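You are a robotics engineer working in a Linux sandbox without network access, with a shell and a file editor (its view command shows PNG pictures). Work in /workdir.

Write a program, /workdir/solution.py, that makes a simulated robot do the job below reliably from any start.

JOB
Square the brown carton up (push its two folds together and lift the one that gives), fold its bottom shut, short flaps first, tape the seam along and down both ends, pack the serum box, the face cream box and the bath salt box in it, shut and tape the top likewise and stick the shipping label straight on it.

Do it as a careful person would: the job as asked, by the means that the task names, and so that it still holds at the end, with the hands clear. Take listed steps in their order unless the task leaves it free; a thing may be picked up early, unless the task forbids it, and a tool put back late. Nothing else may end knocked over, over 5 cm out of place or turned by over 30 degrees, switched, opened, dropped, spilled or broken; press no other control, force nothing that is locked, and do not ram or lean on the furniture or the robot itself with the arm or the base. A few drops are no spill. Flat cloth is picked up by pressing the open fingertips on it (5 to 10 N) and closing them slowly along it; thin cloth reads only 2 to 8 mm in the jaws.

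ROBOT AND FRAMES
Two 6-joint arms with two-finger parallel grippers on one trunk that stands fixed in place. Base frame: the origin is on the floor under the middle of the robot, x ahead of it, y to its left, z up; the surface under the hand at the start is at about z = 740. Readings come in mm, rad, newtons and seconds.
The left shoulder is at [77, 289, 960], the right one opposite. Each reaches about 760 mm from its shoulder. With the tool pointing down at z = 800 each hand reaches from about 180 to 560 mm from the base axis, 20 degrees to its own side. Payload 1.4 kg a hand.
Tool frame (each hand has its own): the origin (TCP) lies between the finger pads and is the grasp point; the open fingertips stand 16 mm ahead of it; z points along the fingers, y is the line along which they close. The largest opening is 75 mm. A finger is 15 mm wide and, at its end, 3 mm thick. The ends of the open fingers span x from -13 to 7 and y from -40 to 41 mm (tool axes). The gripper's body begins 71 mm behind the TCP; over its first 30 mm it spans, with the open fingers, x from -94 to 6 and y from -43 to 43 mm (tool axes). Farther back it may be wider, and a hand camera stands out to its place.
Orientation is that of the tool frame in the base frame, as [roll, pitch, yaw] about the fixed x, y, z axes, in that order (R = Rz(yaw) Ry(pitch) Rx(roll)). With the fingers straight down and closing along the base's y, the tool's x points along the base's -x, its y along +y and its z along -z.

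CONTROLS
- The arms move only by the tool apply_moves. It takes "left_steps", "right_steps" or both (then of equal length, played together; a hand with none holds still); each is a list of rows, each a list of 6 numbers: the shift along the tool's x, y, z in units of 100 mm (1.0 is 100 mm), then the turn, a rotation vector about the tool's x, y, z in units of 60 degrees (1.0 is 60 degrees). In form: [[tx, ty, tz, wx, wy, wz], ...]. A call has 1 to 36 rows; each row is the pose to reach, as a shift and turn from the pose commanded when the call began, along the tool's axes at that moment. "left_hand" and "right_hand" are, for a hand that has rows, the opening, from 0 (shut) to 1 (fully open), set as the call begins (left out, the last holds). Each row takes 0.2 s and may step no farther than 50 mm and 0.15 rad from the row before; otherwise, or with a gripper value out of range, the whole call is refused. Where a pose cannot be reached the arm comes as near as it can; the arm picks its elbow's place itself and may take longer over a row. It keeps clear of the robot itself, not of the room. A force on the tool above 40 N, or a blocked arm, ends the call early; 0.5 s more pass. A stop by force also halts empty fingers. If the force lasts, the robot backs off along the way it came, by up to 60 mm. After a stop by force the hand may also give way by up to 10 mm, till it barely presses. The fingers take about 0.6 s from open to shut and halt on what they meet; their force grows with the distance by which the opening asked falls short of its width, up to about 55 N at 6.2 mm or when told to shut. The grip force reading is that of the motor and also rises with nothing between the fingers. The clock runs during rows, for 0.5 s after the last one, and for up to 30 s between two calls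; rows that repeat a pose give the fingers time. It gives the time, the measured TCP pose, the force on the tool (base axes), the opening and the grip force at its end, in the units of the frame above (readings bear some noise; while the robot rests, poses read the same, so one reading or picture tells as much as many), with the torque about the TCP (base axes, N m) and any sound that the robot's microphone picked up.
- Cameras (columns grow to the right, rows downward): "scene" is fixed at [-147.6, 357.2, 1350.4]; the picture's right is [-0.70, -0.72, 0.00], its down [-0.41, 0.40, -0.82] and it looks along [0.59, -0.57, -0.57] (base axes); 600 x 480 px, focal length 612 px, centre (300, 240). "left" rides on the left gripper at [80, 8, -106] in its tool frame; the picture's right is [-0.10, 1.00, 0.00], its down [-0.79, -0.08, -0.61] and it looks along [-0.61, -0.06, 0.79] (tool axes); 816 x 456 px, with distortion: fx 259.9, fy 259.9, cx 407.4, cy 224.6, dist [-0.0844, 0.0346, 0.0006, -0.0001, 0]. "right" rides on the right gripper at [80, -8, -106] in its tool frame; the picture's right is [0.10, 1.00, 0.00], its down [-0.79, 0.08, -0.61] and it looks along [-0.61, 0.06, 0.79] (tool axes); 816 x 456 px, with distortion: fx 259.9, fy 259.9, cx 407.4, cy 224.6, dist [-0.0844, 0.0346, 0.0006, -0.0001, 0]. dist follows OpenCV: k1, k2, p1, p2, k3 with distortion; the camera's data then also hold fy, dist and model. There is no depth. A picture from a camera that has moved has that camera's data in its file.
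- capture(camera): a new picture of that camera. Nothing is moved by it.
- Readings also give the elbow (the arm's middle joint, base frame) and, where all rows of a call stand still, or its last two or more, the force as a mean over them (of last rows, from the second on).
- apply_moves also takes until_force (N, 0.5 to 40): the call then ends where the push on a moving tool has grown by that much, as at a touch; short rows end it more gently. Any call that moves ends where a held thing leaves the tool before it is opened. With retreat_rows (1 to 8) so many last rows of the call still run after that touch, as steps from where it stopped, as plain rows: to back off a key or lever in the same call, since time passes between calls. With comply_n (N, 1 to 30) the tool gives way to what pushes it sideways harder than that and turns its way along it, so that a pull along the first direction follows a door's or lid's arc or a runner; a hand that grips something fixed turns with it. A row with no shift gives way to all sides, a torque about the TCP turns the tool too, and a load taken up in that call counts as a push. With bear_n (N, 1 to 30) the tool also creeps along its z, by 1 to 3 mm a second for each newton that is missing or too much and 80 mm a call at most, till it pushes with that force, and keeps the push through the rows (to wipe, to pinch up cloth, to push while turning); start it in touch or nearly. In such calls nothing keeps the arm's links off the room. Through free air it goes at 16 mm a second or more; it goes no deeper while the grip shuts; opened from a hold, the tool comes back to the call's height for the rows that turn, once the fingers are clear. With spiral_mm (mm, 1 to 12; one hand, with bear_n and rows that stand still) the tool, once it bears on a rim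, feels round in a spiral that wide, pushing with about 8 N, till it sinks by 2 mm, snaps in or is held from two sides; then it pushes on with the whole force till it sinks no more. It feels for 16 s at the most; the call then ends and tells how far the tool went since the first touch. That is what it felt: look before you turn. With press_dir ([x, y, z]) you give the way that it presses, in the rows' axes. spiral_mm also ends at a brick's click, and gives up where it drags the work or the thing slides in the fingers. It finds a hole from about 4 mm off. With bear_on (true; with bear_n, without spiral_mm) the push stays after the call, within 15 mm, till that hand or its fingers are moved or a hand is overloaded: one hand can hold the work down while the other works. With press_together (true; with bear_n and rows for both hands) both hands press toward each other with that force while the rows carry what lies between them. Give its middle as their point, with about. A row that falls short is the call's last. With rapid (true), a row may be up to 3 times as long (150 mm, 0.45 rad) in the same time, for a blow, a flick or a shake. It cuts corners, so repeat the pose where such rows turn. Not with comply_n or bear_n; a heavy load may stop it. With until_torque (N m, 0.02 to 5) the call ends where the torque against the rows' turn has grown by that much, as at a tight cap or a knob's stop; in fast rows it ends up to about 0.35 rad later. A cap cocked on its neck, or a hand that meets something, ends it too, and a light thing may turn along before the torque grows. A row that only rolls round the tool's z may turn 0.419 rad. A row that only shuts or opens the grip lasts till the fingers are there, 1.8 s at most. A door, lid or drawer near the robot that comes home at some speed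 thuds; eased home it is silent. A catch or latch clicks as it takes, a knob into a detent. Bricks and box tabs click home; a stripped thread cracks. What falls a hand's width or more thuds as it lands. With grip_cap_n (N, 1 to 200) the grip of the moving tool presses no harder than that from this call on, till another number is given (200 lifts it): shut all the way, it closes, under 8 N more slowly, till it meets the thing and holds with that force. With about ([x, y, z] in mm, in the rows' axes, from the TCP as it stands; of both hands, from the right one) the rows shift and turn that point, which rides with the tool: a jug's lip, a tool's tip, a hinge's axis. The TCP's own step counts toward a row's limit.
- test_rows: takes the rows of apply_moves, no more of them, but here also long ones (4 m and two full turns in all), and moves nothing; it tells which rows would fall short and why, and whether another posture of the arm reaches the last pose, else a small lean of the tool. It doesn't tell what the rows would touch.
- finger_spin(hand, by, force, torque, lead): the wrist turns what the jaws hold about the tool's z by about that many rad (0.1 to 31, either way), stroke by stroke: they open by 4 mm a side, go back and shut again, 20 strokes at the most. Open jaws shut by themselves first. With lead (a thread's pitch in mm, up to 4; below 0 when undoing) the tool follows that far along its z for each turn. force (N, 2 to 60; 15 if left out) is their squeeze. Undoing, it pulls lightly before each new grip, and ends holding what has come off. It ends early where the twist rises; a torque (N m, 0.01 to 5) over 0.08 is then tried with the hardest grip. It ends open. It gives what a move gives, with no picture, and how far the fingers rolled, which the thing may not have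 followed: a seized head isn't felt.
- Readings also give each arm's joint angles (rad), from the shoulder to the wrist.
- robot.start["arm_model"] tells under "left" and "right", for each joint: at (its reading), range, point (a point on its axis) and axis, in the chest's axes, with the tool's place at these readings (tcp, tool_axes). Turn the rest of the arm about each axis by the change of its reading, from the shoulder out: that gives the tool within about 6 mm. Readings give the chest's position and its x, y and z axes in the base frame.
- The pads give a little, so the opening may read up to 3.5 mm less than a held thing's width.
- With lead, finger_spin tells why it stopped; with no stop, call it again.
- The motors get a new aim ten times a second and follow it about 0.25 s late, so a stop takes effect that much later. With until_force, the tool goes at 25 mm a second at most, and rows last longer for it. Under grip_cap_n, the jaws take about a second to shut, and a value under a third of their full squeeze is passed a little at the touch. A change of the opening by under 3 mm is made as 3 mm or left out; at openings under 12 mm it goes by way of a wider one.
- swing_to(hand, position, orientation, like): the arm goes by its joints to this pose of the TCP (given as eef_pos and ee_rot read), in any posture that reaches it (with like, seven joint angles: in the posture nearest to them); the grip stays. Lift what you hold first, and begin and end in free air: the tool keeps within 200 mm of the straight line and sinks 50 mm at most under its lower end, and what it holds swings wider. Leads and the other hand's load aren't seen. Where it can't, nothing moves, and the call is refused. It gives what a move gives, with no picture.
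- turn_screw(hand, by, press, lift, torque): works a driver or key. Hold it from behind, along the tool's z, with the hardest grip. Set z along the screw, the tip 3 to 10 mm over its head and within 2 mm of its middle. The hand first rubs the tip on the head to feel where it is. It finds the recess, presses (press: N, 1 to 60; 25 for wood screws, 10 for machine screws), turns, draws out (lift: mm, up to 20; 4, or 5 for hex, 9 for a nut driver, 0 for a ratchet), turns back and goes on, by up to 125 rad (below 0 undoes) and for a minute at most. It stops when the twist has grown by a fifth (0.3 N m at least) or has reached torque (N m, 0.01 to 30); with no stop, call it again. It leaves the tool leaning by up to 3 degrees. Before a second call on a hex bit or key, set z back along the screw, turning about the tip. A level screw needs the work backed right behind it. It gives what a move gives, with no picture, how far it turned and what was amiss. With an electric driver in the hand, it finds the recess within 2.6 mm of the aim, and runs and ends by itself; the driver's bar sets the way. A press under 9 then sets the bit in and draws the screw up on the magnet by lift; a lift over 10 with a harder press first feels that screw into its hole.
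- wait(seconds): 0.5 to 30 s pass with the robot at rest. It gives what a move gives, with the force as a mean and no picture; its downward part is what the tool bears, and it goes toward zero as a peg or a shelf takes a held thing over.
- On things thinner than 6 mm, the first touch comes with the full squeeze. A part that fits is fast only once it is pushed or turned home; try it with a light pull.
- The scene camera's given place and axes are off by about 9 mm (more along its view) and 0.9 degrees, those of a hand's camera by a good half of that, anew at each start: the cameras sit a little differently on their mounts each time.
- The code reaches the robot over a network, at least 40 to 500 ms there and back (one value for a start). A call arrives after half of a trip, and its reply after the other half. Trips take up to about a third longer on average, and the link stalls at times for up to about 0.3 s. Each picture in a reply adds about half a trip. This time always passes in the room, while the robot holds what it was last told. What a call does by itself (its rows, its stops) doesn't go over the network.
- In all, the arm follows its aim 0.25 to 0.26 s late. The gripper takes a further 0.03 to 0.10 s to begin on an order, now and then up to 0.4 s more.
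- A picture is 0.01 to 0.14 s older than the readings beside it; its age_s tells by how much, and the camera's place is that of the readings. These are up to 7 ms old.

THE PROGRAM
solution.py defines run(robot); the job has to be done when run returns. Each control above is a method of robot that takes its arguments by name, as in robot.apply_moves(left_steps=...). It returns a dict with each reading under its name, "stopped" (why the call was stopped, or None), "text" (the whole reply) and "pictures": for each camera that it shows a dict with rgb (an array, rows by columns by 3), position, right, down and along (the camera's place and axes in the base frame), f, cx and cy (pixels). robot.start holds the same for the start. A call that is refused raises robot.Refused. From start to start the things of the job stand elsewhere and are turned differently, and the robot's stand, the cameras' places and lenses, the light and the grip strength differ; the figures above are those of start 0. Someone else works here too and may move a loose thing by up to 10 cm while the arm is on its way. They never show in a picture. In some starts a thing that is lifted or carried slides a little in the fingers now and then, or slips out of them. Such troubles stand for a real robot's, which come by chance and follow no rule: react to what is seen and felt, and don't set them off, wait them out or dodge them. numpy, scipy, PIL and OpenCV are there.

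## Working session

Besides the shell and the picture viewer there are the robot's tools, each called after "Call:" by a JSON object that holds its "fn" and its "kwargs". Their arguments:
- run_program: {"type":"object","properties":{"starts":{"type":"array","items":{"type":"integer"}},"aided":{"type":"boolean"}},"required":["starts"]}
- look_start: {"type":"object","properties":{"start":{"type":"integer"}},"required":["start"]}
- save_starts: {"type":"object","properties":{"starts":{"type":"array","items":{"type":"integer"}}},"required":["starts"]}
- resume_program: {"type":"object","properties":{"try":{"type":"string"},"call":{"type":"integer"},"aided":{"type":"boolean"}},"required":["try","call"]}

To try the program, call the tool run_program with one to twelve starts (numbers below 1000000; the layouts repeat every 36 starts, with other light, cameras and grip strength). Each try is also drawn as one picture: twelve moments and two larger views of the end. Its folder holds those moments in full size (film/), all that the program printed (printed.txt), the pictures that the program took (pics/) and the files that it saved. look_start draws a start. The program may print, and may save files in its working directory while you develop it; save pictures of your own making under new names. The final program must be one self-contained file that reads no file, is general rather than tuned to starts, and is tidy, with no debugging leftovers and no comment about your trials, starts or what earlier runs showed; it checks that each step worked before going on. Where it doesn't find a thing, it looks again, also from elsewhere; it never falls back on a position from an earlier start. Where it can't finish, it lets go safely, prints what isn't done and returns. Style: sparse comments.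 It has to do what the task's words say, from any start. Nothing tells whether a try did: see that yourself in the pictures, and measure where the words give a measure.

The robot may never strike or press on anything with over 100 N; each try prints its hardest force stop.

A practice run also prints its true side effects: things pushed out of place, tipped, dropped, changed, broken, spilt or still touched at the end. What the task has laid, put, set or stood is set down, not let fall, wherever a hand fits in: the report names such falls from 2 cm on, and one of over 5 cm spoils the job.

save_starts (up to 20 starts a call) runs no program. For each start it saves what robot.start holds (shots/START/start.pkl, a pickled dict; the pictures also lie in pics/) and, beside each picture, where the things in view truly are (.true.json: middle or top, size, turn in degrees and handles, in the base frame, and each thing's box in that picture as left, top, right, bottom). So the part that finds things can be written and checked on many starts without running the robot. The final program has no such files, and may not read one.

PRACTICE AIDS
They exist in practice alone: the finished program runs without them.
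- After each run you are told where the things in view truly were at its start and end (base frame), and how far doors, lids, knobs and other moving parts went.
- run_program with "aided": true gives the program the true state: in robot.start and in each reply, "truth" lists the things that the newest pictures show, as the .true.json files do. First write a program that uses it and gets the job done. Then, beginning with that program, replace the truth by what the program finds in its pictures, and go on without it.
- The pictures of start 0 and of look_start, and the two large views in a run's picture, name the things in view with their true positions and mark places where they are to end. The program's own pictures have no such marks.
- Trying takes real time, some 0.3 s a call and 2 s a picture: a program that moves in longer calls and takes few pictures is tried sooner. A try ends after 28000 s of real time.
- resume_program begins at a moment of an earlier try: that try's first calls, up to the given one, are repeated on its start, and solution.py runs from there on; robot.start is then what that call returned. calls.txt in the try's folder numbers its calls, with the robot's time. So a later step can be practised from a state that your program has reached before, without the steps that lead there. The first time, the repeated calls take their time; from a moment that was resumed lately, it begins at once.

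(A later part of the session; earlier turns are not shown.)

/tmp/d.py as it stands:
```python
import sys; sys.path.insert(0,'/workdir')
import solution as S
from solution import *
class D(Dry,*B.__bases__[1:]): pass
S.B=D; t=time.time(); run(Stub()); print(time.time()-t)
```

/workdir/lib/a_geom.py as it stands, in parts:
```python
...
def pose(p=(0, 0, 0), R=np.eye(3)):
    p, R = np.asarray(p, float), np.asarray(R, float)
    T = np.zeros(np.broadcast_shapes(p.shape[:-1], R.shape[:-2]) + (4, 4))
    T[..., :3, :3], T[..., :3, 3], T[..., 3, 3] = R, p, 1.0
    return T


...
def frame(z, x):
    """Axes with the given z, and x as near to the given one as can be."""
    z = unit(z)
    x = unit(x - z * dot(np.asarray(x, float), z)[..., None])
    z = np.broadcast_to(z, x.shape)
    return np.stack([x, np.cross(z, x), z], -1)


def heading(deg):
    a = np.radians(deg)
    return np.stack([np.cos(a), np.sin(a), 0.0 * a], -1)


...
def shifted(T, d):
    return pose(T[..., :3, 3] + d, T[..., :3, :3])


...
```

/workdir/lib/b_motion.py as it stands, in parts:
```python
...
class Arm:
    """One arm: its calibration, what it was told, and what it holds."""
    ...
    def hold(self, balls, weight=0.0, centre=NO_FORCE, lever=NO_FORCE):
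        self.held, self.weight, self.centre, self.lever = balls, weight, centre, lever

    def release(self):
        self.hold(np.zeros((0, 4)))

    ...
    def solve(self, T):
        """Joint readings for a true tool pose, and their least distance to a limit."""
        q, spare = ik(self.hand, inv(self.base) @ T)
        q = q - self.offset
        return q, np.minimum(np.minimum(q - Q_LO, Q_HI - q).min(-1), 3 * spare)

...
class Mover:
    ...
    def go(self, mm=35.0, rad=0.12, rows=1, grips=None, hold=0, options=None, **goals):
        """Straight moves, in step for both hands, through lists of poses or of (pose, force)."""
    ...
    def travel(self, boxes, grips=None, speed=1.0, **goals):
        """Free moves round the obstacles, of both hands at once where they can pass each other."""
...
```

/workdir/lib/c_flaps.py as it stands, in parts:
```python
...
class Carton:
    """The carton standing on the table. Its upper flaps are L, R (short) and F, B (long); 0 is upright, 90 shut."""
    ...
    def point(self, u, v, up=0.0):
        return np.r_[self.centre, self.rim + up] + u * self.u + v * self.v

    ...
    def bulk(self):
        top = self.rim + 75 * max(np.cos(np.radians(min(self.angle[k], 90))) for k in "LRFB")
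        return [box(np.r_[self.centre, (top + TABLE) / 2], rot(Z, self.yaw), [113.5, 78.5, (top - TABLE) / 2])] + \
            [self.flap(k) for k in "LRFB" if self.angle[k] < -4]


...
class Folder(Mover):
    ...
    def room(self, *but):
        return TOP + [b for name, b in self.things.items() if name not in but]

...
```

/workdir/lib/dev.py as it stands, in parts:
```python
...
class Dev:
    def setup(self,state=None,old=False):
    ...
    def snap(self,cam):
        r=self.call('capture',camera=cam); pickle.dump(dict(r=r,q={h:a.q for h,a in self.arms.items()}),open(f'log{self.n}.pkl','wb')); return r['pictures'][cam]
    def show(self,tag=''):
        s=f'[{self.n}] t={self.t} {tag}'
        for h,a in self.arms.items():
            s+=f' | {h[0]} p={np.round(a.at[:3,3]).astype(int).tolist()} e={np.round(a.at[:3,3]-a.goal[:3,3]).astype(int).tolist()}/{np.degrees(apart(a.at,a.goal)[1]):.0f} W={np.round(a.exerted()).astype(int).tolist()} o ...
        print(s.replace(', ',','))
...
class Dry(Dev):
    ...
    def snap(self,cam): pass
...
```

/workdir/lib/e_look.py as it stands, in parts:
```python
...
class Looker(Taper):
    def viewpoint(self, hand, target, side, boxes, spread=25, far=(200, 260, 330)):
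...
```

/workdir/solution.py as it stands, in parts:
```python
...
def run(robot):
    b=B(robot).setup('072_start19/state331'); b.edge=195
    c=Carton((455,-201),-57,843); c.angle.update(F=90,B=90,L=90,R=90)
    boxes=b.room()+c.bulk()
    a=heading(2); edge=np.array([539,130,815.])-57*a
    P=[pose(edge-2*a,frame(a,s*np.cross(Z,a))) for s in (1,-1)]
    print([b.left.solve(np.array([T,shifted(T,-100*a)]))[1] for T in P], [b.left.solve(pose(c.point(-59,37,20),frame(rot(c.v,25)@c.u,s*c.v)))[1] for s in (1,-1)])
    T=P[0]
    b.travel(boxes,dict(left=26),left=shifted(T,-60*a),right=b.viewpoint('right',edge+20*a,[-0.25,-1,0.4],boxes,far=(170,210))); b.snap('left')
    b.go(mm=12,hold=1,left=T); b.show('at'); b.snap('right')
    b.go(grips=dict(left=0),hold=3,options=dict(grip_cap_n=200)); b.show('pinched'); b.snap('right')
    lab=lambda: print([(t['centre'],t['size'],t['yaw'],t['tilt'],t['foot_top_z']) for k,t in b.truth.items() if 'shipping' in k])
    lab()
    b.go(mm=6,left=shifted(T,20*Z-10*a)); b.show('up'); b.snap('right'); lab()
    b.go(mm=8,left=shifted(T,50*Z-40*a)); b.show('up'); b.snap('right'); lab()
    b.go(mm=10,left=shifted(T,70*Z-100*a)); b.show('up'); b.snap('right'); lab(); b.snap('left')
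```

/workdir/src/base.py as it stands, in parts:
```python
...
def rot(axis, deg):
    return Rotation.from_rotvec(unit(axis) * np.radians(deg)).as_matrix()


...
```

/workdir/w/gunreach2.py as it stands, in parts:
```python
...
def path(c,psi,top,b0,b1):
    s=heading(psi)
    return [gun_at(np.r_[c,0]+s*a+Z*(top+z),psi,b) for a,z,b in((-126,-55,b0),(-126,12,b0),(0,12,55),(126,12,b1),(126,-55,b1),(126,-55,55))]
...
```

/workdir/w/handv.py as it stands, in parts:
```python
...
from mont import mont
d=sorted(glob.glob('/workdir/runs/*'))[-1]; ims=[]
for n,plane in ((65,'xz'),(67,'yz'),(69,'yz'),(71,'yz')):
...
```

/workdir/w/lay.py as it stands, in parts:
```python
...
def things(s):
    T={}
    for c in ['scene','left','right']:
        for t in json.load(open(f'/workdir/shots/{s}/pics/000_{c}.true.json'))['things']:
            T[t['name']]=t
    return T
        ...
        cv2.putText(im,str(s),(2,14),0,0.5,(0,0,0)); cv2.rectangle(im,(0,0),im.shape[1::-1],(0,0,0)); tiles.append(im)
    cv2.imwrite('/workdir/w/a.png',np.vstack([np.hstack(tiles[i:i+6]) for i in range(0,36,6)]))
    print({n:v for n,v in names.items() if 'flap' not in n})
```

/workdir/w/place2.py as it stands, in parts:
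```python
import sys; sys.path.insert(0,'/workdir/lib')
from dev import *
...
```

```bash
cd /workdir; python - <<'E'
import sys; sys.path.insert(0,'lib'); sys.path.insert(0,'w')
from dev import *
from lay import things
L=Arm('left')
for s in range(36):
    T=things(s)
    if 'shipping label' not in T: print(s,'-'); continue
    t=T['shipping label']; a=heading(t['yaw']+90); e=np.array(t['centre'])-57*a
    out=[]
    for p in (0,10,20,30):
        z=rot(np.cross(Z,a),p)@a
        out.append(max(L.solve(np.array([pose(e-d*z,frame(z,k*np.cross(Z,a))) for d in (0,45)]))[1].min() for k in (1,-1)).round(2))
    print(s,t['centre'],t['yaw'],t['size'],[float(o) for o in out])
E
```

```text
0 [581.0, 53.0, 815.0] -98.0 [76.0, 114.0, 0.0] [-0.2, 0.15, 0.54, 0.79]
1 [662.0, 141.0, 815.0] -75.0 [76.0, 114.0, 0.0] [0.14, 0.53, 0.72, 0.82]
2 [582.0, -28.0, 815.0] -109.0 [76.0, 114.0, 0.0] [-0.1, 0.21, 0.57, 0.71]
3 [622.0, 46.0, 815.0] -113.0 [76.0, 114.0, 0.0] [-0.21, 0.09, 0.45, 0.56]
4 [523.0, -61.0, 815.0] -92.0 [76.0, 114.0, 0.0] [0.12, 0.49, 0.58, 0.7]
5 [602.0, 195.0, 815.0] -75.0 [76.0, 114.0, 0.0] [-0.16, 0.25, 0.68, 0.84]
6 [528.0, -23.0, 815.0] -90.0 [76.0, 114.0, 0.0] [0.04, 0.5, 0.59, 0.71]
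7 [646.0, 42.0, 815.0] -61.0 [76.0, 114.0, 0.0] [0.22, 0.24, -0.06, -0.49]
8 [617.0, 182.0, 815.0] -105.0 [76.0, 114.0, 0.0] [-0.38, -0.07, 0.32, 0.59]
9 [617.0, 127.0, 815.0] -56.0 [76.0, 114.0, 0.0] [0.16, 0.23, 0.37, 0.54]
10 [611.0, 118.0, 815.0] -79.0 [76.0, 114.0, 0.0] [-0.01, 0.4, 0.69, 0.8]
11 [607.0, -38.0, 815.0] -77.0 [76.0, 114.0, 0.0] [0.33, 0.37, 0.48, 0.59]
12 [677.0, 83.0, 815.0] -78.0 [76.0, 114.0, 0.0] [0.28, 0.64, 0.71, 0.81]
13 [571.0, 38.0, 815.0] -70.0 [76.0, 114.0, 0.0] [0.22, 0.28, 0.41, 0.57]
14 [628.0, -13.0, 815.0] -111.0 [76.0, 114.0, 0.0] [-0.04, 0.25, 0.59, 0.64]
15 [670.0, -7.0, 815.0] -94.0 [76.0, 114.0, 0.0] [0.25, 0.57, 0.74, 0.83]
16 [681.0, 45.0, 815.0] -99.0 [76.0, 114.0, 0.0] [0.09, 0.39, 0.64, 0.7]
17 [635.0, 59.0, 815.0] -66.0 [76.0, 114.0, 0.0] [0.27, 0.32, 0.44, 0.59]
18 [641.0, 137.0, 815.0] -73.0 [76.0, 114.0, 0.0] [0.12, 0.55, 0.65, 0.76]
19 [539.0, 130.0, 815.0] -88.0 [76.0, 114.0, 0.0] [-0.39, 0.03, 0.47, 0.68]
20 [623.0, -16.0, 815.0] -88.0 [76.0, 114.0, 0.0] [0.25, 0.63, 0.7, 0.8]
21 [633.0, 83.0, 815.0] -77.0 [76.0, 114.0, 0.0] [0.17, 0.56, 0.64, 0.75]
22 [635.0, 152.0, 815.0] -85.0 [76.0, 114.0, 0.0] [-0.11, 0.24, 0.62, 0.81]
23 [530.0, -1.0, 815.0] -69.0 [76.0, 114.0, 0.0] [0.09, 0.18, 0.34, 0.52]
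24 [499.0, 110.0, 815.0] -90.0 [76.0, 114.0, 0.0] [-0.46, -0.01, 0.44, 0.6]
25 [535.0, -25.0, 815.0] -77.0 [76.0, 114.0, 0.0] [0.22, 0.28, 0.41, 0.57]
26 [639.0, -12.0, 815.0] -82.0 [76.0, 114.0, 0.0] [0.38, 0.54, 0.62, 0.73]
27 [554.0, 171.0, 815.0] -85.0 [76.0, 114.0, 0.0] [-0.41, -0.01, 0.43, 0.66]
28 [523.0, 165.0, 815.0] -94.0 [76.0, 114.0, 0.0] [-0.65, -0.28, 0.19, 0.44]
29 [500.0, 3.0, 815.0] -75.0 [76.0, 114.0, 0.0] [0.14, 0.22, 0.37, 0.54]
30 [576.0, 180.0, 815.0] -110.0 [76.0, 114.0, 0.0] [-0.51, -0.18, 0.24, 0.56]
31 [599.0, 60.0, 815.0] -90.0 [76.0, 114.0, 0.0] [-0.06, 0.31, 0.71, 0.89]
32 [649.0, 160.0, 815.0] -90.0 [76.0, 114.0, 0.0] [-0.14, 0.18, 0.55, 0.72]
33 [676.0, 68.0, 815.0] -94.0 [76.0, 114.0, 0.0] [0.08, 0.39, 0.68, 0.75]
34 [560.0, 19.0, 815.0] -107.0 [76.0, 114.0, 0.0] [-0.27, 0.06, 0.44, 0.72]
35 [599.0, 60.0, 815.0] -90.0 [76.0, 114.0, 0.0] [-0.06, 0.31, 0.71, 0.89]
```

```bash
cd /workdir; python - <<'E'
s=open('solution.py').read()
a=s.index("    P=[pose"); b=s.index("    b.travel(boxes,dict(left=26)")
s=s[:a]+"    z=rot(np.cross(Z,a),22)@a; T=pose(edge-2*z+1*Z,frame(z,np.cross(Z,a)))\n"+s[b:]
s=s.replace("left=shifted(T,-60*a)","left=shifted(T,-50*z)")
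open('solution.py','w').write(s)
E
python /tmp/d.py | cut -c1-200 | head -3
```

```text
   view {'reach': 3.9, 'trunk': 8.0, 'other': 4.5, 'room': 1.4}
[334] t=8.5 at | l p=[480,128,817] e=[0,0,0]/0 W=[0,0,0] o=74.9 | r p=[494,70,890] e=[0,0,0]/0 W=[0,0,0] o=74.9
[335] t=10.2 pinched | l p=[480,128,817] e=[0,0,0]/0 W=[0,0,0] o=74.9 | r p=[494,70,890] e=[0,0,0]/0 W=[0,0,0] o=74.9
```

Call:
{"fn": "resume_program", "kwargs": {"try": "072_start19", "call": 331, "aided": true}}

```text
start 19: the program ran to its end; ended at 703 s after 14 calls; force stops 0; side effects: ship label is still touched; picture: runs/073_start19/film.png
truly, at the start (base frame, mm): brown carton middle [385.0, -148.0, 742.0], turned -75.0 degrees; serum box middle [257.0, 189.0, 759.0], turned 96.0 degrees; brown carton inside top [342.0, -159.0, 818.0], turned -75.0 degrees; face cream box middle [382.0, 232.0, 760.0], turned -85.0 degrees; bath salt box middle [360.0, 64.0, 756.0], turned 33.0 degrees; shipping label middle [539.0, 130.0, 815.0], turned -88.0 degrees; brown carton left bottom flap middle [294.0, -136.0, 748.0], turned to 0.0 degrees (shut 90.0, open 0.0); brown carton front bottom flap middle [299.0, -171.0, 742.0], turned to 0.0 degrees (shut 90.0, open 0.0); brown carton left wall middle [375.0, -114.0, 748.0], turned to 2.0 degrees (shut 90.0, open 0.0); brown carton left top flap middle [457.0, -91.0, 748.0], turned to 0.0 degrees (shut 90.0, open 0.0); brown carton back bottom flap middle [339.0, -316.0, 751.0], turned to 0.0 degrees (shut 90.0, open 0.0); brown carton front top flap middle [470.0, -124.0, 742.0], turned to 0.0 degrees (shut 90.0, open 0.0); brown carton back wall middle [424.0, -292.0, 751.0], turned to 178.0 degrees (shut 90.0, open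 0.0); brown carton right bottom flap middle [352.0, -348.0, 744.0], turned to -0.0 degrees (shut 90.0, open 0.0); brown carton back top flap middle [510.0, -269.0, 751.0], turned to 0.0 degrees (shut 90.0, open 0.0); red tape gun middle [435.0, -466.0, 769.0], turned 4.0 degrees
truly, at the end (base frame, mm): brown carton middle [518.0, -157.0, 792.0], turned -57.0 degrees; shipping label middle [429.0, 130.0, 854.0], turned -88.0 degrees; label feeder middle [565.0, 131.0, 777.0], turned -88.0 degrees; brown carton left wall middle [395.0, -107.0, 792.0], turned to 87.4 degrees (shut 90.0, open 0.0); brown carton left top flap middle [417.0, -138.0, 838.0], turned to 91.0 degrees (shut 90.0, open 0.0); brown carton front top flap middle [486.0, -178.0, 843.0], turned to 90.3 degrees (shut 90.0, open 0.0); brown carton front bottom flap middle [486.0, -178.0, 742.0], turned to 90.0 degrees (shut 90.0, open 0.0); brown carton back top flap middle [424.0, -225.0, 843.0], turned to 90.3 degrees (shut 90.0, open 0.0); brown carton right top flap middle [494.0, -264.0, 839.0], turned to 90.3 degrees (shut 90.0, open 0.0); brown carton back wall middle [392.0, -245.0, 792.0], turned to 92.6 degrees (shut 90.0, open 0.0); washing basket middle [625.0, 364.0, 780.0], turned -90.0 degrees; pink pyjama shorts middle [621.0, 384.0, 781.0], its own corners (two of the hem, then the upper outer ends) [[577.0, 399.0, 745.0], [585.0, 288.0, 746.0], [698.0, 284.0, 745.0], [720.0, 413.0, 747.0]], the middle of its top edge [649.0, 318.0, 745.0], 17% lying open; brown carton right wall middle [515.0, -296.0, 792.0], turned to 87.4 degrees (shut 90.0, open 0.0); carton leaflet middle [768.0, -244.0, 873.0], turned -82.0 degrees
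truly, parts that move: brown carton left bottom flap turns from 90 (shut) to 0 (open) degrees: 0 at the start, 0 to 0 on the way, 0 at the end; brown carton front bottom flap turns from 90 (shut) to 0 (open) degrees: 0 at the start, 0 to 90 on the way, 90 at the end; brown carton left wall turns from 90 (shut) to 0 (open) degrees: 2 at the start, 2 to 87.4 on the way, 87.4 at the end; brown carton left top flap turns from 90 (shut) to 0 (open) degrees: 0 at the start, 0 to 91 on the way, 91 at the end; brown carton back bottom flap turns from 90 (shut) to 0 (open) degrees: 0 at the start, 0 to 90 on the way, 90 at the end; brown carton front top flap turns from 90 (shut) to 0 (open) degrees: 0 at the start, 0 to 90.3 on the way, 90.3 at the end; brown carton back wall turns from 90 (shut) to 0 (open) degrees: 178 at the start, 92.6 to 178 on the way, 92.6 at the end; brown carton right bottom flap turns from 90 (shut) to 0 (open) degrees: -0 at the start, -0 to -0 on the way, -0 at the end
   view {'reach': 3.9, 'trunk': 8.0, 'other': 4.5, 'room': 1.4}
[335] t=692.4 at | l p=[481,127,818] e=[0,-1,1]/1 W=[1,0,-1] o=26.6 | r p=[491,70,885] e=[-4,-1,-6]/1 W=[0,-1,1] o=74.9
[337] t=694.8 pinched | l p=[484,126,827] e=[3,-2,11]/3 W=[1,0,-3] o=0.3 | r p=[491,70,885] e=[-4,-1,-6]/1 W=[0,-1,1] o=74.9
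[([541.0, 129.0, 822.0], [76.0, 114.0, 0.0], -88.0, 0, [815.0, 828.0])]
[339] t=696.9 up | l p=[468,129,836] e=[-2,1,0]/0 W=[2,0,-1] o=0.3 | r p=[491,70,885] e=[-4,-1,-6]/1 W=[0,-1,1] o=74.9
[([526.0, 135.0, 825.0], [76.0, 114.0, 0.0], -88.0, 8, [815.0, 835.0])]
[341] t=699.5 up | l p=[439,127,864] e=[-2,1,-2]/1 W=[1,0,0] o=0.3 | r p=[491,70,885] e=[-4,-1,-6]/1 W=[0,-1,1] o=74.9
[([493.0, 133.0, 840.0], [76.0, 114.0, 0.0], -88.0, 28, [815.0, 864.0])]
[343] t=702.3 up | l p=[379,125,885] e=[-1,0,-1]/1 W=[1,0,0] o=0.3 | r p=[491,70,885] e=[-4,-1,-6]/1 W=[0,-1,1] o=74.9
[([429.0, 130.0, 854.0], [76.0, 114.0, 0.0], -88.0, 37, [823.0, 885.0])]
```

```bash
cd /workdir; cat > w/zoom.py <<'E'
"""zoom.py cols pattern x0 y0 x1 y1 scale [count]: crops of the newest run's pictures, hand pictures turned upright"""
import sys,glob,cv2,numpy as np
d=sorted(glob.glob('/workdir/runs/*'))[-1]; cols=int(sys.argv[1]); x0,y0,x1,y1=map(int,sys.argv[3:7]); k=float(sys.argv[7])
F=[f for f in sorted(glob.glob(d+'/pics/*'+sys.argv[2]+'*.png'),key=lambda f:int(f.split('/')[-1].split('_')[0])) if '/000_' not in f][-int(sys.argv[8]) if len(sys.argv)>8 else 0:]
T=[]
for f in F:
    im=cv2.imread(f)[y0:y1,x0:x1]
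    if 'scene' not in f: im=im[::-1,::-1]
    im=cv2.resize(im,None,fx=k,fy=k,interpolation=cv2.INTER_CUBIC); cv2.putText(im,f.split('/')[-1][:-4],(3,14),0,.5,(0,255,0)); T.append(im)
while len(T)%cols: T.append(0*T[0])
cv2.imwrite('/workdir/w/a.png',np.vstack([np.hstack(T[i:i+cols]) for i in range(0,len(T),cols)]))
E
python w/zoom.py 3 t 200 0 620 300 1.15
```

```text
(no output)
```

View /workdir/w/a.png

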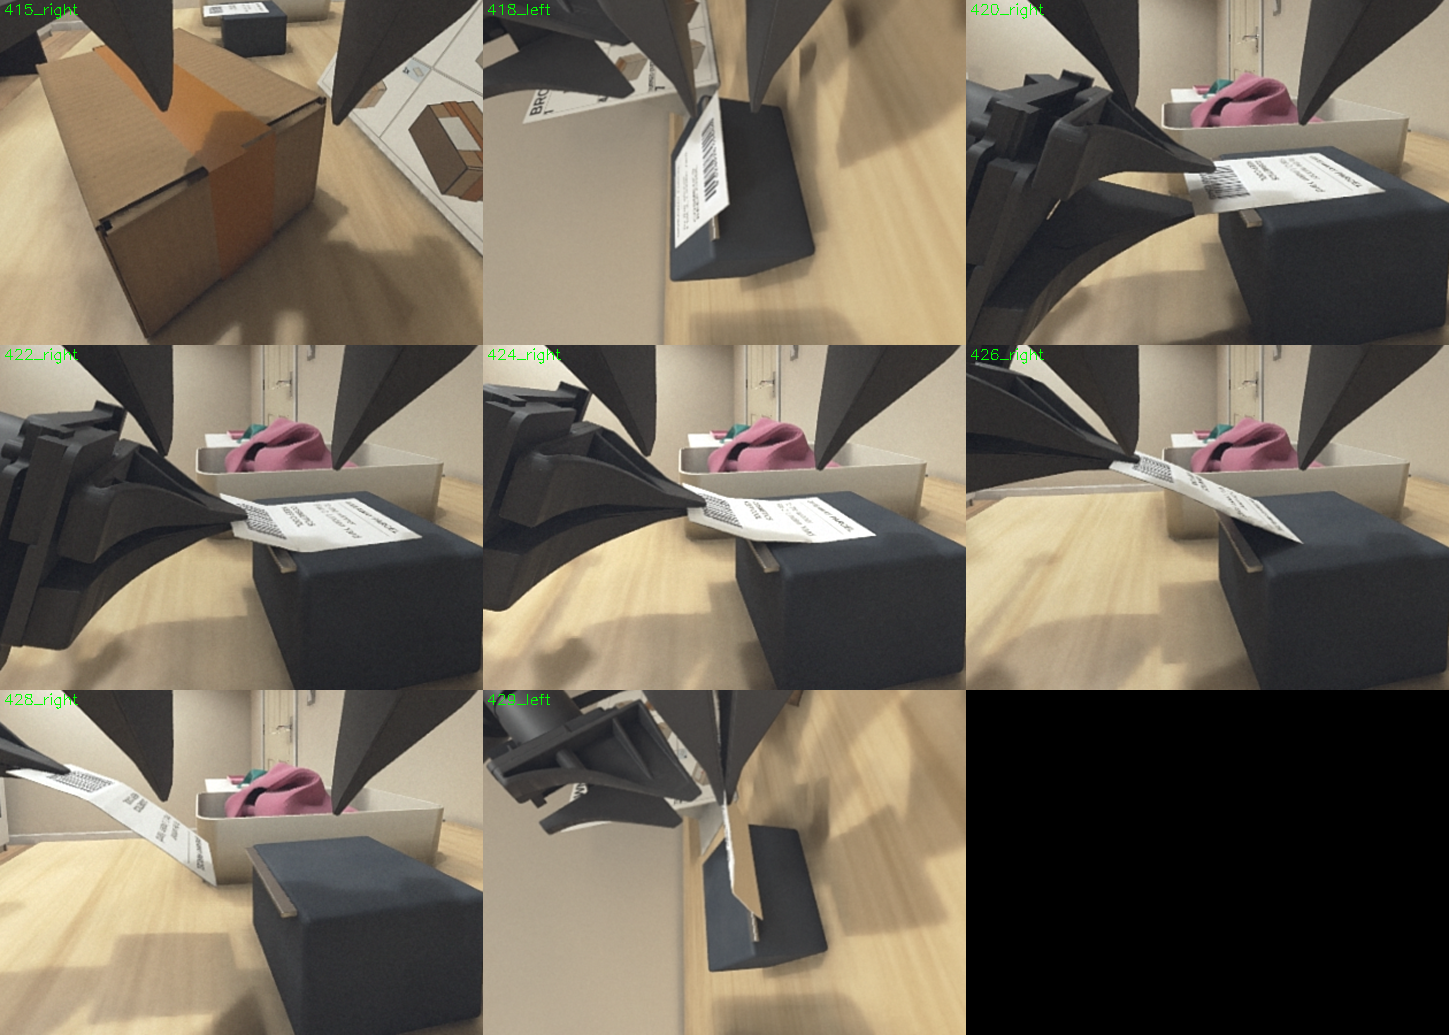

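```bash
cd /workdir; cat > solution.py <<'E'
import sys; sys.path.insert(0,'/workdir/lib')
from dev import *
from g_pack import *
class B(Dev,Packer): pass
def run(robot):
    b=B(robot).setup('073_start19/state345'); b.edge=195
    c=Carton((455,-201),-57,843); c.angle.update(F=90,B=90,L=90,R=90)
    boxes=b.room()+c.bulk()
    C=pose(c.point(0,0),rot(Z,c.yaw))
    lab=lambda: print([(put(inv(C),t['centre']).round().tolist(),t['yaw']-90-c.yaw,t['tilt'],t['foot_top_z']) for k,t in b.truth.items() if 'shipping' in k])
    b.left.hold(np.array([[x,0,z,30] for x in (-20,20) for z in (50,100)]))
    P=lambda u,up,p: pose(c.point(u,37,up+2),frame(rot(c.v,p)@c.u,c.v))
    b.travel(boxes,left=P(-42,95,22),right=b.viewpoint('right',c.point(-10,37,20),-c.v+0.35*Z+0.4*c.u,boxes,far=(190,230))); b.snap('right'); lab()
    b.go(mm=8,left=P(-42,58,22)); b.show('touch'); b.snap('right'); lab()
    b.go(mm=8,left=[P(-52,35,22),P(-57,20,23)]); b.show('mid'); b.snap('right'); lab()
    b.go(mm=6,left=P(-58,10,24)); b.show('down'); b.snap('right'); lab()
    b.go(grips=dict(left=14),hold=2); b.snap('right'); lab()
    b.go(mm=6,left=P(-85,14,24)); b.show('back'); b.snap('right'); lab()
    b.left.release()
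    b.go(mm=10,left=P(-120,40,24)); b.show('back'); b.snap('right'); lab()
E
python /tmp/d.py | cut -c1-200 | head -3
```

```text
   view {'reach': 3.3, 'trunk': 8.0, 'other': 4.6, 'room': 2.1}
[([-292.0, 158.0, 11.0], -121.0, 37, [823.0, 885.0])]
[347] t=4.6 touch | l p=[463,-146,903] e=[0,0,0]/0 W=[0,0,0] o=0.3 | r p=[468,-212,930] e=[0,0,0]/0 W=[0,0,0] o=74.9
```

Call:
{"fn": "resume_program", "kwargs": {"try": "073_start19", "call": 345, "aided": true}}

```text
start 19: the program ran to its end; ended at 720 s after 14 calls; force stops 0; side effects: none; picture: runs/074_start19/film.png
truly, at the start (base frame, mm): brown carton middle [385.0, -148.0, 742.0], turned -75.0 degrees; serum box middle [257.0, 189.0, 759.0], turned 96.0 degrees; brown carton inside top [342.0, -159.0, 818.0], turned -75.0 degrees; face cream box middle [382.0, 232.0, 760.0], turned -85.0 degrees; bath salt box middle [360.0, 64.0, 756.0], turned 33.0 degrees; shipping label middle [539.0, 130.0, 815.0], turned -88.0 degrees; brown carton left bottom flap middle [294.0, -136.0, 748.0], turned to 0.0 degrees (shut 90.0, open 0.0); brown carton front bottom flap middle [299.0, -171.0, 742.0], turned to 0.0 degrees (shut 90.0, open 0.0); brown carton left wall middle [375.0, -114.0, 748.0], turned to 2.0 degrees (shut 90.0, open 0.0); brown carton left top flap middle [457.0, -91.0, 748.0], turned to 0.0 degrees (shut 90.0, open 0.0); brown carton back bottom flap middle [339.0, -316.0, 751.0], turned to 0.0 degrees (shut 90.0, open 0.0); brown carton front top flap middle [470.0, -124.0, 742.0], turned to 0.0 degrees (shut 90.0, open 0.0); brown carton back wall middle [424.0, -292.0, 751.0], turned to 178.0 degrees (shut 90.0, open 0.0); brown carton right bottom flap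 middle [352.0, -348.0, 744.0], turned to -0.0 degrees (shut 90.0, open 0.0); brown carton back top flap middle [510.0, -269.0, 751.0], turned to 0.0 degrees (shut 90.0, open 0.0); red tape gun middle [435.0, -466.0, 769.0], turned 4.0 degrees
truly, at the end (base frame, mm): brown carton middle [517.0, -156.0, 792.0], turned -57.0 degrees; shipping label middle [484.0, -181.0, 845.0], turned -149.0 degrees; brown carton left top flap middle [416.0, -137.0, 838.0], turned to 91.0 degrees (shut 90.0, open 0.0); brown carton back top flap middle [424.0, -223.0, 843.0], turned to 90.3 degrees (shut 90.0, open 0.0); brown carton front top flap middle [485.0, -176.0, 843.0], turned to 90.3 degrees (shut 90.0, open 0.0); brown carton left wall middle [394.0, -106.0, 792.0], turned to 87.4 degrees (shut 90.0, open 0.0); brown carton right top flap middle [493.0, -263.0, 839.0], turned to 90.1 degrees (shut 90.0, open 0.0); brown carton back wall middle [391.0, -244.0, 792.0], turned to 92.6 degrees (shut 90.0, open 0.0); brown carton right wall middle [515.0, -294.0, 792.0], turned to 87.4 degrees (shut 90.0, open 0.0); brown carton front bottom flap middle [485.0, -176.0, 742.0], turned to 90.0 degrees (shut 90.0, open 0.0); label feeder middle [565.0, 131.0, 777.0], turned -88.0 degrees; carton leaflet middle [768.0, -244.0, 873.0], turned -82.0 degrees; red tape gun middle [403.0, -564.0, 769.0], turned 44.0 degrees
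truly, parts that move: brown carton left bottom flap turns from 90 (shut) to 0 (open) degrees: 0 at the start, 0 to 0 on the way, 0 at the end; brown carton front bottom flap turns from 90 (shut) to 0 (open) degrees: 0 at the start, 0 to 90 on the way, 90 at the end; brown carton left wall turns from 90 (shut) to 0 (open) degrees: 2 at the start, 2 to 87.4 on the way, 87.4 at the end; brown carton left top flap turns from 90 (shut) to 0 (open) degrees: 0 at the start, 0 to 91 on the way, 91 at the end; brown carton back bottom flap turns from 90 (shut) to 0 (open) degrees: 0 at the start, 0 to 90 on the way, 90 at the end; brown carton front top flap turns from 90 (shut) to 0 (open) degrees: 0 at the start, 0 to 90.3 on the way, 90.3 at the end; brown carton back wall turns from 90 (shut) to 0 (open) degrees: 178 at the start, 92.6 to 178 on the way, 92.6 at the end; brown carton right bottom flap turns from 90 (shut) to 0 (open) degrees: -0 at the start, -0 to -0 on the way, -0 at the end
   view {'reach': 3.3, 'trunk': 8.0, 'other': 4.6, 'room': 2.1}
[([3.0, 32.0, 73.0], -182.0, 52, [878.0, 953.0])]
[348] t=708.4 touch | l p=[464,-157,945] e=[1,-11,42]/7 W=[6,-4,-5] o=0.3 | r p=[483,-239,923] e=[15,-27,-7]/7 W=[-3,5,2] o=74.2
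[([11.0, 32.0, 68.0], -182.0, 51, [876.0, 946.0])]
[350] t=710.9 mid | l p=[454,-135,868] e=[-1,-2,3]/1 W=[1,0,-1] o=0.3 | r p=[466,-218,925] e=[-2,-6,-5]/1 W=[0,1,0] o=74.9
[([1.0, 35.0, 13.0], -182.0, 9, [844.0, 867.0])]
[352] t=712.8 down | l p=[453,-134,862] e=[-1,-2,7]/2 W=[3,-2,-2] o=0.3 | r p=[466,-218,925] e=[-2,-6,-4]/1 W=[0,0,0] o=74.9
[([1.0, 35.0, 9.0], -182.0, 0, [844.0, 860.0])]
[([-1.0, 35.0, 6.0], -182.0, 0, [844.0, 853.0])]
[356] t=717.2 back | l p=[438,-111,862] e=[-2,-1,3]/1 W=[3,-2,-2] o=14.3 | r p=[466,-218,925] e=[-2,-6,-4]/1 W=[0,0,0] o=74.9
[([-1.0, 35.0, 2.0], -182.0, 0, [844.0, 846.0])]
[358] t=719.5 back | l p=[419,-81,885] e=[-1,-1,0]/0 W=[1,0,-1] o=14.3 | r p=[466,-218,925] e=[-2,-6,-4]/1 W=[0,0,0] o=74.9
[([-1.0, 35.0, 2.0], -182.0, 0, [844.0, 846.0])]
```

```bash
cd /workdir; python w/zoom.py 3 right 200 0 620 300 1.15 7
```

```text
(no output)
```

View /workdir/w/a.png

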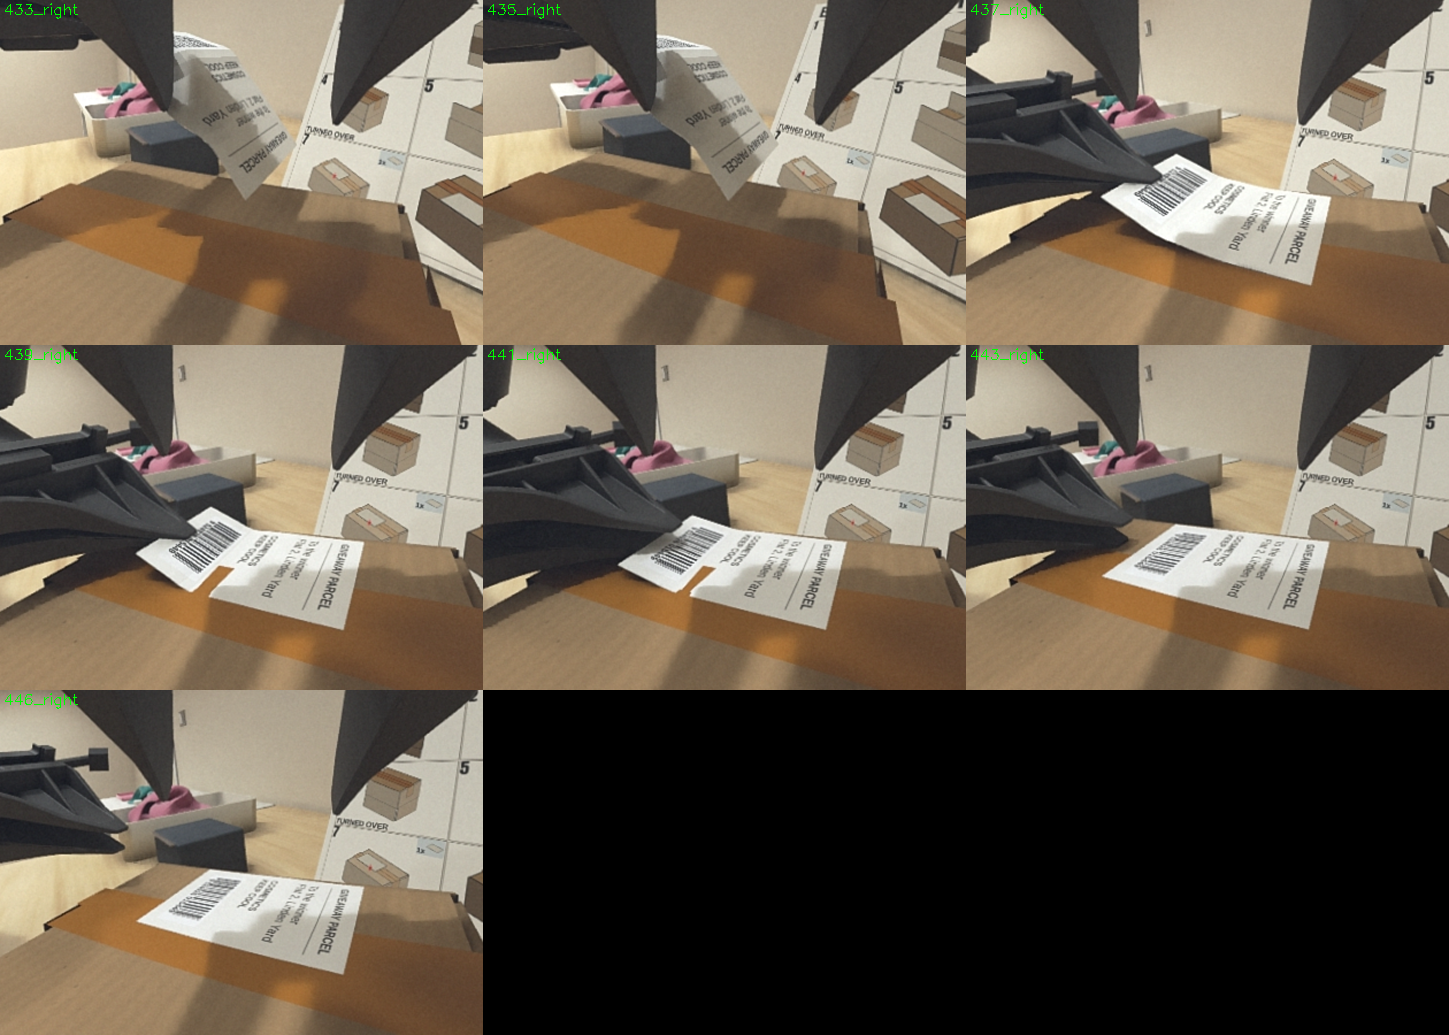

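```bash
cd /workdir
cat w/cal19.py; cat w/sfm.py; cat w/ba.py; cat w/fiterr3.py; cat src/cam0.py
```

```text
import sys; sys.path.insert(0,'/workdir/src'); sys.path.insert(0,'/workdir/w')
from cam0 import *
import pickle
def vec(x): return pose(x[:3],Rotation.from_rotvec(np.radians(x[3:6])).as_matrix())
_x={h:pickle.load(open(f'/workdir/w/fit_{h}.pkl','rb')) for h in HANDS}
OFF={h:np.radians(_x[h][:6]) for h in HANDS}
MNT={h:mount(h)@vec(_x[h][6:12]) for h in HANDS}
BASE={h:pose([60,300*SIDE[h],890])@vec(_x[h][24:30]*[1,1,1,1,1,0])@inv(pose([60,300*SIDE[h],890])) for h in HANDS}
def toolq(h,q): return BASE[h]@fk(h,q+OFF[h])
def camq(h,q): return toolq(h,q)@MNT[h]
def grid(o,x0,x1,y0,y1,res,step=20):
    for x in range(int(np.ceil(x0/step))*step,x1,step):
        r=int((x1-x)/res); cv2.line(o,(0,r),(8,r),(255,0,0)); cv2.putText(o,str(x),(10,r+4),0,0.4,(255,0,0))
        for y in range(int(np.ceil(y0/step))*step,y1,step): cv2.circle(o,(int((y1-y)/res),r),1,(0,255,0),-1)
    for y in range(int(np.ceil(y0/step))*step,y1,step):
        c=int((y1-y)/res); cv2.line(o,(c,0),(c,8),(255,0,0)); cv2.putText(o,str(y),(c-8,20),0,0.4,(255,0,0))
    return o
if __name__=='__main__':
    from mont import mont
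    V,pairs=pickle.load(open('/workdir/w/sfm.pkl','rb'))
    G=pose([435,-466,0],rot(Z,4)); ims=[]
    for i,z in((22,794),(26,794),(27,794),(26,742)):
        v=V[i];C=inv(G)@camq(v['h'],v['q'])
        o=ortho(v['img'][...,::-1],C,z,-170,170,-80,80,0.35)
        ims.append(grid((255*(o/255.)**0.7).astype(np.uint8),-170,170,-80,80,.35))
    mont(ims,4,'/workdir/w/b.png')
import sys; sys.path.insert(0,'/workdir/src')
from cam0 import *
import pickle
from scipy.optimize import least_squares
from scipy.sparse import lil_matrix
log=pickle.load(open(sys.argv[1]+'/log.pkl','rb'))
V=[]
for e in log:
    if e['name']=='capture' and e['kw']['camera']!='scene':
        h=e['kw']['camera'];p=e['r']['pictures'][h]
        V.append(dict(h=h,img=p['rgb'],C=cam_pose(p),q=e['q'][h],T=e['read'][h],n=e['n']))
sift=cv2.SIFT_create(contrastThreshold=0.012,edgeThreshold=12)
for h in HANDS:
    st=np.array([v['img'] for v in V if v['h']==h])
    m=(np.percentile(st.max(-1),90,axis=0)<105).astype(np.uint8)
    m=cv2.dilate(cv2.morphologyEx(m,cv2.MORPH_CLOSE,np.ones((9,9))),np.ones((15,15)))
    cv2.imwrite(f'/workdir/w/mask_{h}.png',m*255)
    for v in V:
        if v['h']!=h: continue
        g=cv2.cvtColor(v['img'],cv2.COLOR_RGB2GRAY)
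        kp,de=sift.detectAndCompute(g,(1-m)*255)
        v['uv']=np.array([k.pt for k in kp]); de=np.sqrt(de/de.sum(1,keepdims=True)); v['de']=de; v['n2']=undist(v['uv'])
print([len(v['uv']) for v in V])
bf=cv2.BFMatcher()
pairs=[]
for i in range(len(V)):
    for j in range(i):
        a,b=V[i],V[j]
        m=[x for x,y in bf.knnMatch(a['de'],b['de'],k=2) if x.distance<0.75*y.distance]
        if len(m)<15: continue
        ia=np.array([x.queryIdx for x in m]);ib=np.array([x.trainIdx for x in m])
        E,inl=cv2.findEssentialMat(a['n2'][ia],b['n2'][ib],np.eye(3),cv2.RANSAC,0.999,1.0/260)
        if inl is None or inl.sum()<15: continue
        inl=inl.ravel()>0
        pairs.append((i,j,ia[inl],ib[inl]))
print(len(pairs),np.bincount([p[0] for p in pairs]+[p[1] for p in pairs],[len(p[2]) for p in pairs]*2).astype(int))
pickle.dump((V,pairs),open('/workdir/w/sfm.pkl','wb'))
import sys; sys.path.insert(0,'/workdir/src')
from cam0 import *
import pickle, scipy.sparse as sp
from scipy.sparse.csgraph import connected_components
from scipy.sparse.linalg import spsolve
V,pairs=pickle.load(open('/workdir/w/sfm.pkl','rb'))
off=np.cumsum([0]+[len(v['uv']) for v in V])
# drop pairs at odds with the prior
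I=[];J=[]
for i,j,ia,ib in pairs:
    a,b=V[i],V[j]
    da=np.c_[a['n2'][ia],np.ones(len(ia))]@a['C'][:3,:3].T; db=np.c_[b['n2'][ib],np.ones(len(ia))]@b['C'][:3,:3].T
    da/=np.linalg.norm(da,axis=1,keepdims=True); db/=np.linalg.norm(db,axis=1,keepdims=True)
    t=b['C'][:3,3]-a['C'][:3,3]; n=np.cross(da,db); e=np.abs(n@t)/np.linalg.norm(t)
    k=e<0.15
    I+=list(off[i]+ia[k]);J+=list(off[j]+ib[k])
nc,lab=connected_components(sp.coo_matrix((np.ones(len(I)),(I,J)),shape=(off[-1],)*2),directed=False)
cam=np.repeat(np.arange(len(V)),np.diff(off)); N=np.vstack([v['n2'] for v in V])
cnt=np.bincount(lab); keep=np.where(cnt[lab]>=3)[0]
_,pid=np.unique(lab[keep],return_inverse=True); cid=cam[keep]; obs=N[keep]
Cs=np.array([v['C'] for v in V]); C0=Cs.copy()
def tri():
    d=np.einsum('nij,nj->ni',Cs[cid,:3,:3],np.c_[obs,np.ones(len(obs))]); d/=np.linalg.norm(d,axis=1,keepdims=True)
    A=np.eye(3)-d[:,:,None]*d[:,None,:]; b=np.einsum('nij,nj->ni',A,Cs[cid,:3,3])
    AA=np.zeros((pid.max()+1,3,3));bb=np.zeros((pid.max()+1,3)); np.add.at(AA,pid,A);np.add.at(bb,pid,b)
    return np.linalg.solve(AA+1e-4*np.eye(3),(bb+1e-4*np.array([600,-100,760]))[...,None])[...,0]
P=tri()
def skew(v):
    S=np.zeros(v.shape[:-1]+(3,3));S[...,0,1]=-v[...,2];S[...,0,2]=v[...,1];S[...,1,2]=-v[...,0];return S-np.swapaxes(S,-1,-2)
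for it,c in enumerate([20,20,10,10,5,5,3,3,2,2,1,1,1,1,.7,.7,.7,.7,.7,.7]):
    R=Cs[cid,:3,:3]; w=P[pid]-Cs[cid,:3,3]; v=np.einsum('nji,nj->ni',R,w); bad=v[:,2]<30; v[bad,2]=30
    r=(v[:,:2]/v[:,2:]-obs)*260; e=np.linalg.norm(r,axis=1); W=np.sqrt(1/(1+(e/c)**2)**2*(~bad))
    D=np.zeros((len(v),2,3));D[:,0,0]=D[:,1,1]=260/v[:,2];D[:,:,2]=-260*v[:,:2]/v[:,2:]**2
    JP=D@np.swapaxes(R,1,2); JC=np.concatenate([-JP,JP@skew(w)],2)
    n=len(v); rows=np.arange(2*n).reshape(n,2,1)
    Jm=sp.coo_matrix(((JC*W[:,None,None]).ravel(),(np.broadcast_to(rows,JC.shape).ravel(),np.broadcast_to(cid[:,None,None]*6+np.arange(6),JC.shape).ravel())),shape=(2*n,6*len(V)))
    Jp=sp.coo_matrix(((JP*W[:,None,None]).ravel(),(np.broadcast_to(rows,JP.shape).ravel(),np.broadcast_to(pid[:,None,None]*3+np.arange(3),JP.shape).ravel())),shape=(2*n,3*len(P)))
    Jf=sp.hstack([Jm,Jp]).tocsr(); lam=np.r_[np.tile([1/20**2]*3+[1/.1**2]*3,len(V)),np.full(3*len(P),1e-4)]
    pr=np.r_[np.array([np.r_[a[:3,3]-b[:3,3],rotvec(a[:3,:3]@b[:3,:3].T)] for a,b in zip(Cs,C0)]).ravel(),np.zeros(3*len(P))]
    H=(Jf.T@Jf+sp.diags(lam)).tocsc()
    dx=spsolve(H,-(Jf.T@(r*W[:,None]).ravel()+lam*pr))
    for k in range(len(V)):
        Cs[k,:3,3]+=dx[6*k:6*k+3]; Cs[k,:3,:3]=Rotation.from_rotvec(dx[6*k+3:6*k+6]).as_matrix()@Cs[k,:3,:3]
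    P+=dx[6*len(V):].reshape(-1,3)
print('med',np.median(e),(e<1.5).mean(),len(e))
ninl=np.bincount(cid[e<1.5],minlength=len(V)); print(ninl)
pickle.dump((Cs,ninl,P,pid,cid,obs,e),open('/workdir/w/ba.pkl','wb'))
exec(open('/workdir/w/fiterr2.py').read().split('for mode in')[0])
for mode in range(4):
  for h in HANDS:
    idx=[i for i in TC if V[i]['h']==h]; tq={i:torque(h,V[i]['q']) for i in idx}
    B=pose([60,300*SIDE[h],890])
    def res(y,show=False):
        out=[]
        for i in idx:
            v=V[i]
            Cm=B@vec(y[24:30]*[1,1,1,mode!=1,mode!=1,0])@inv(B)@fk(h,v['q']+np.radians(y[:6]+(mode>1)*y[12:18]*tq[i]+(mode>2)*y[18:24]*np.tanh(tq[i]/.05)))@mount(h)@vec(y[6:12]);C=TC[i]
            out.append(np.r_[(C[:3,3]-Cm[:3,3]),np.degrees(rotvec(C[:3,:3]@Cm[:3,:3].T))*4])
        out=np.array(out)
        if show: return out/[1,1,1,4,4,4]
        return np.r_[out.ravel(),y*([.3]*6+[.2]*3+[2]*3+[1]*12+[.05]*3+[.5]*3)]
    s=least_squares(res,np.zeros(30),loss='soft_l1',f_scale=3)
    r=res(s.x,True)
    print(mode,h,s.x[:6],s.x[6:12],s.x[12:18],s.x[18:24],s.x[24:],'\n   rms',np.sqrt((r**2).mean(0)))
    if mode==0: pickle.dump(s.x,open(f'/workdir/w/fit_{h}.pkl','wb'))
from base import *
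FOCAL, CX, CY = 259.9, 407.4, 224.6
DIST = np.array([-0.0844, 0.0346, 0.0006, -0.0001, 0.0])
K = np.array([[FOCAL, 0, CX], [0, FOCAL, CY], [0, 0, 1.0]])

def mount(hand):
    s = SIDE[hand]
    z = unit([-0.6092, -0.0597 * s, 0.7908]); x = unit([-0.0975 * s, 0.9952, 0.0])
    x = unit(x - z * (x @ z))
    return pose([79.5, 7.7 * s, -106.0], np.column_stack([x, np.cross(z, x), z]))

def cam_pose(p):
    R = np.column_stack([p['right'], p['down'], p['along']])
    u, _, v = np.linalg.svd(R)
    return pose(p['position'], u @ v)

def distort(n):
    x, y = n[..., 0], n[..., 1]
    r2 = np.minimum(x * x + y * y, 9.0)
    k = 1 + DIST[0] * r2 + DIST[1] * r2 * r2
    return np.stack([(x * k + 2 * DIST[2] * x * y + DIST[3] * (r2 + 2 * x * x)) * FOCAL + CX, (y * k + DIST[2] * (r2 + 2 * y * y) + 2 * DIST[3] * x * y) * FOCAL + CY], -1)

def project(C, P):
    v = (np.asarray(P, float) - C[:3, 3]) @ C[:3, :3]
    z = np.maximum(v[..., 2:], 1e-3)
    return distort(v[..., :2] / z)

def undist(uv):
    uv = np.asarray(uv, float).reshape(-1, 1, 2)
    return cv2.undistortPointsIter(uv, K, DIST, None, None, (3, 30, 1e-7)).reshape(-1, 2)

def rays(C, uv):
    n = undist(uv)
    return np.c_[n, np.ones(len(n))] @ C[:3, :3].T

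def on_plane(C, uv, z):
    d = rays(C, uv)
    return C[:3, 3] + d * ((z - C[2, 3]) / d[:, 2:])

def ortho(img, C, z, x0, x1, y0, y1, res=1.0):
    """Top view: up is +x, left is +y."""
    xs, ys = np.arange(x1, x0, -res), np.arange(y1, y0, -res)
    P = np.stack([*np.meshgrid(xs, ys, indexing='ij'), np.full((len(xs), len(ys)), z)], -1)
    uv = project(C, P).astype(np.float32)
    return cv2.remap(img, uv[..., 0], uv[..., 1], cv2.INTER_CUBIC)
```

```bash
cd /workdir; python w/lay.py; python - <<'E'
import cv2
im=cv2.imread('/workdir/w/a.png'); print(im.shape)
E
```

```text
{'serum box': 36, 'brown carton inside': 36, 'face cream box': 36, 'bath salt box': 36, 'shipping label': 36, 'brown carton back wall': 35, 'brown carton left wall': 36, 'label feeder': 10, 'pink pyjama shorts': 1, 'brown carton': 33, 'red tape gun': 7, 'brown carton right wall': 14, 'face oil bottle': 8, 'wrapped face soap': 3}
(852, 1596, 3)
```

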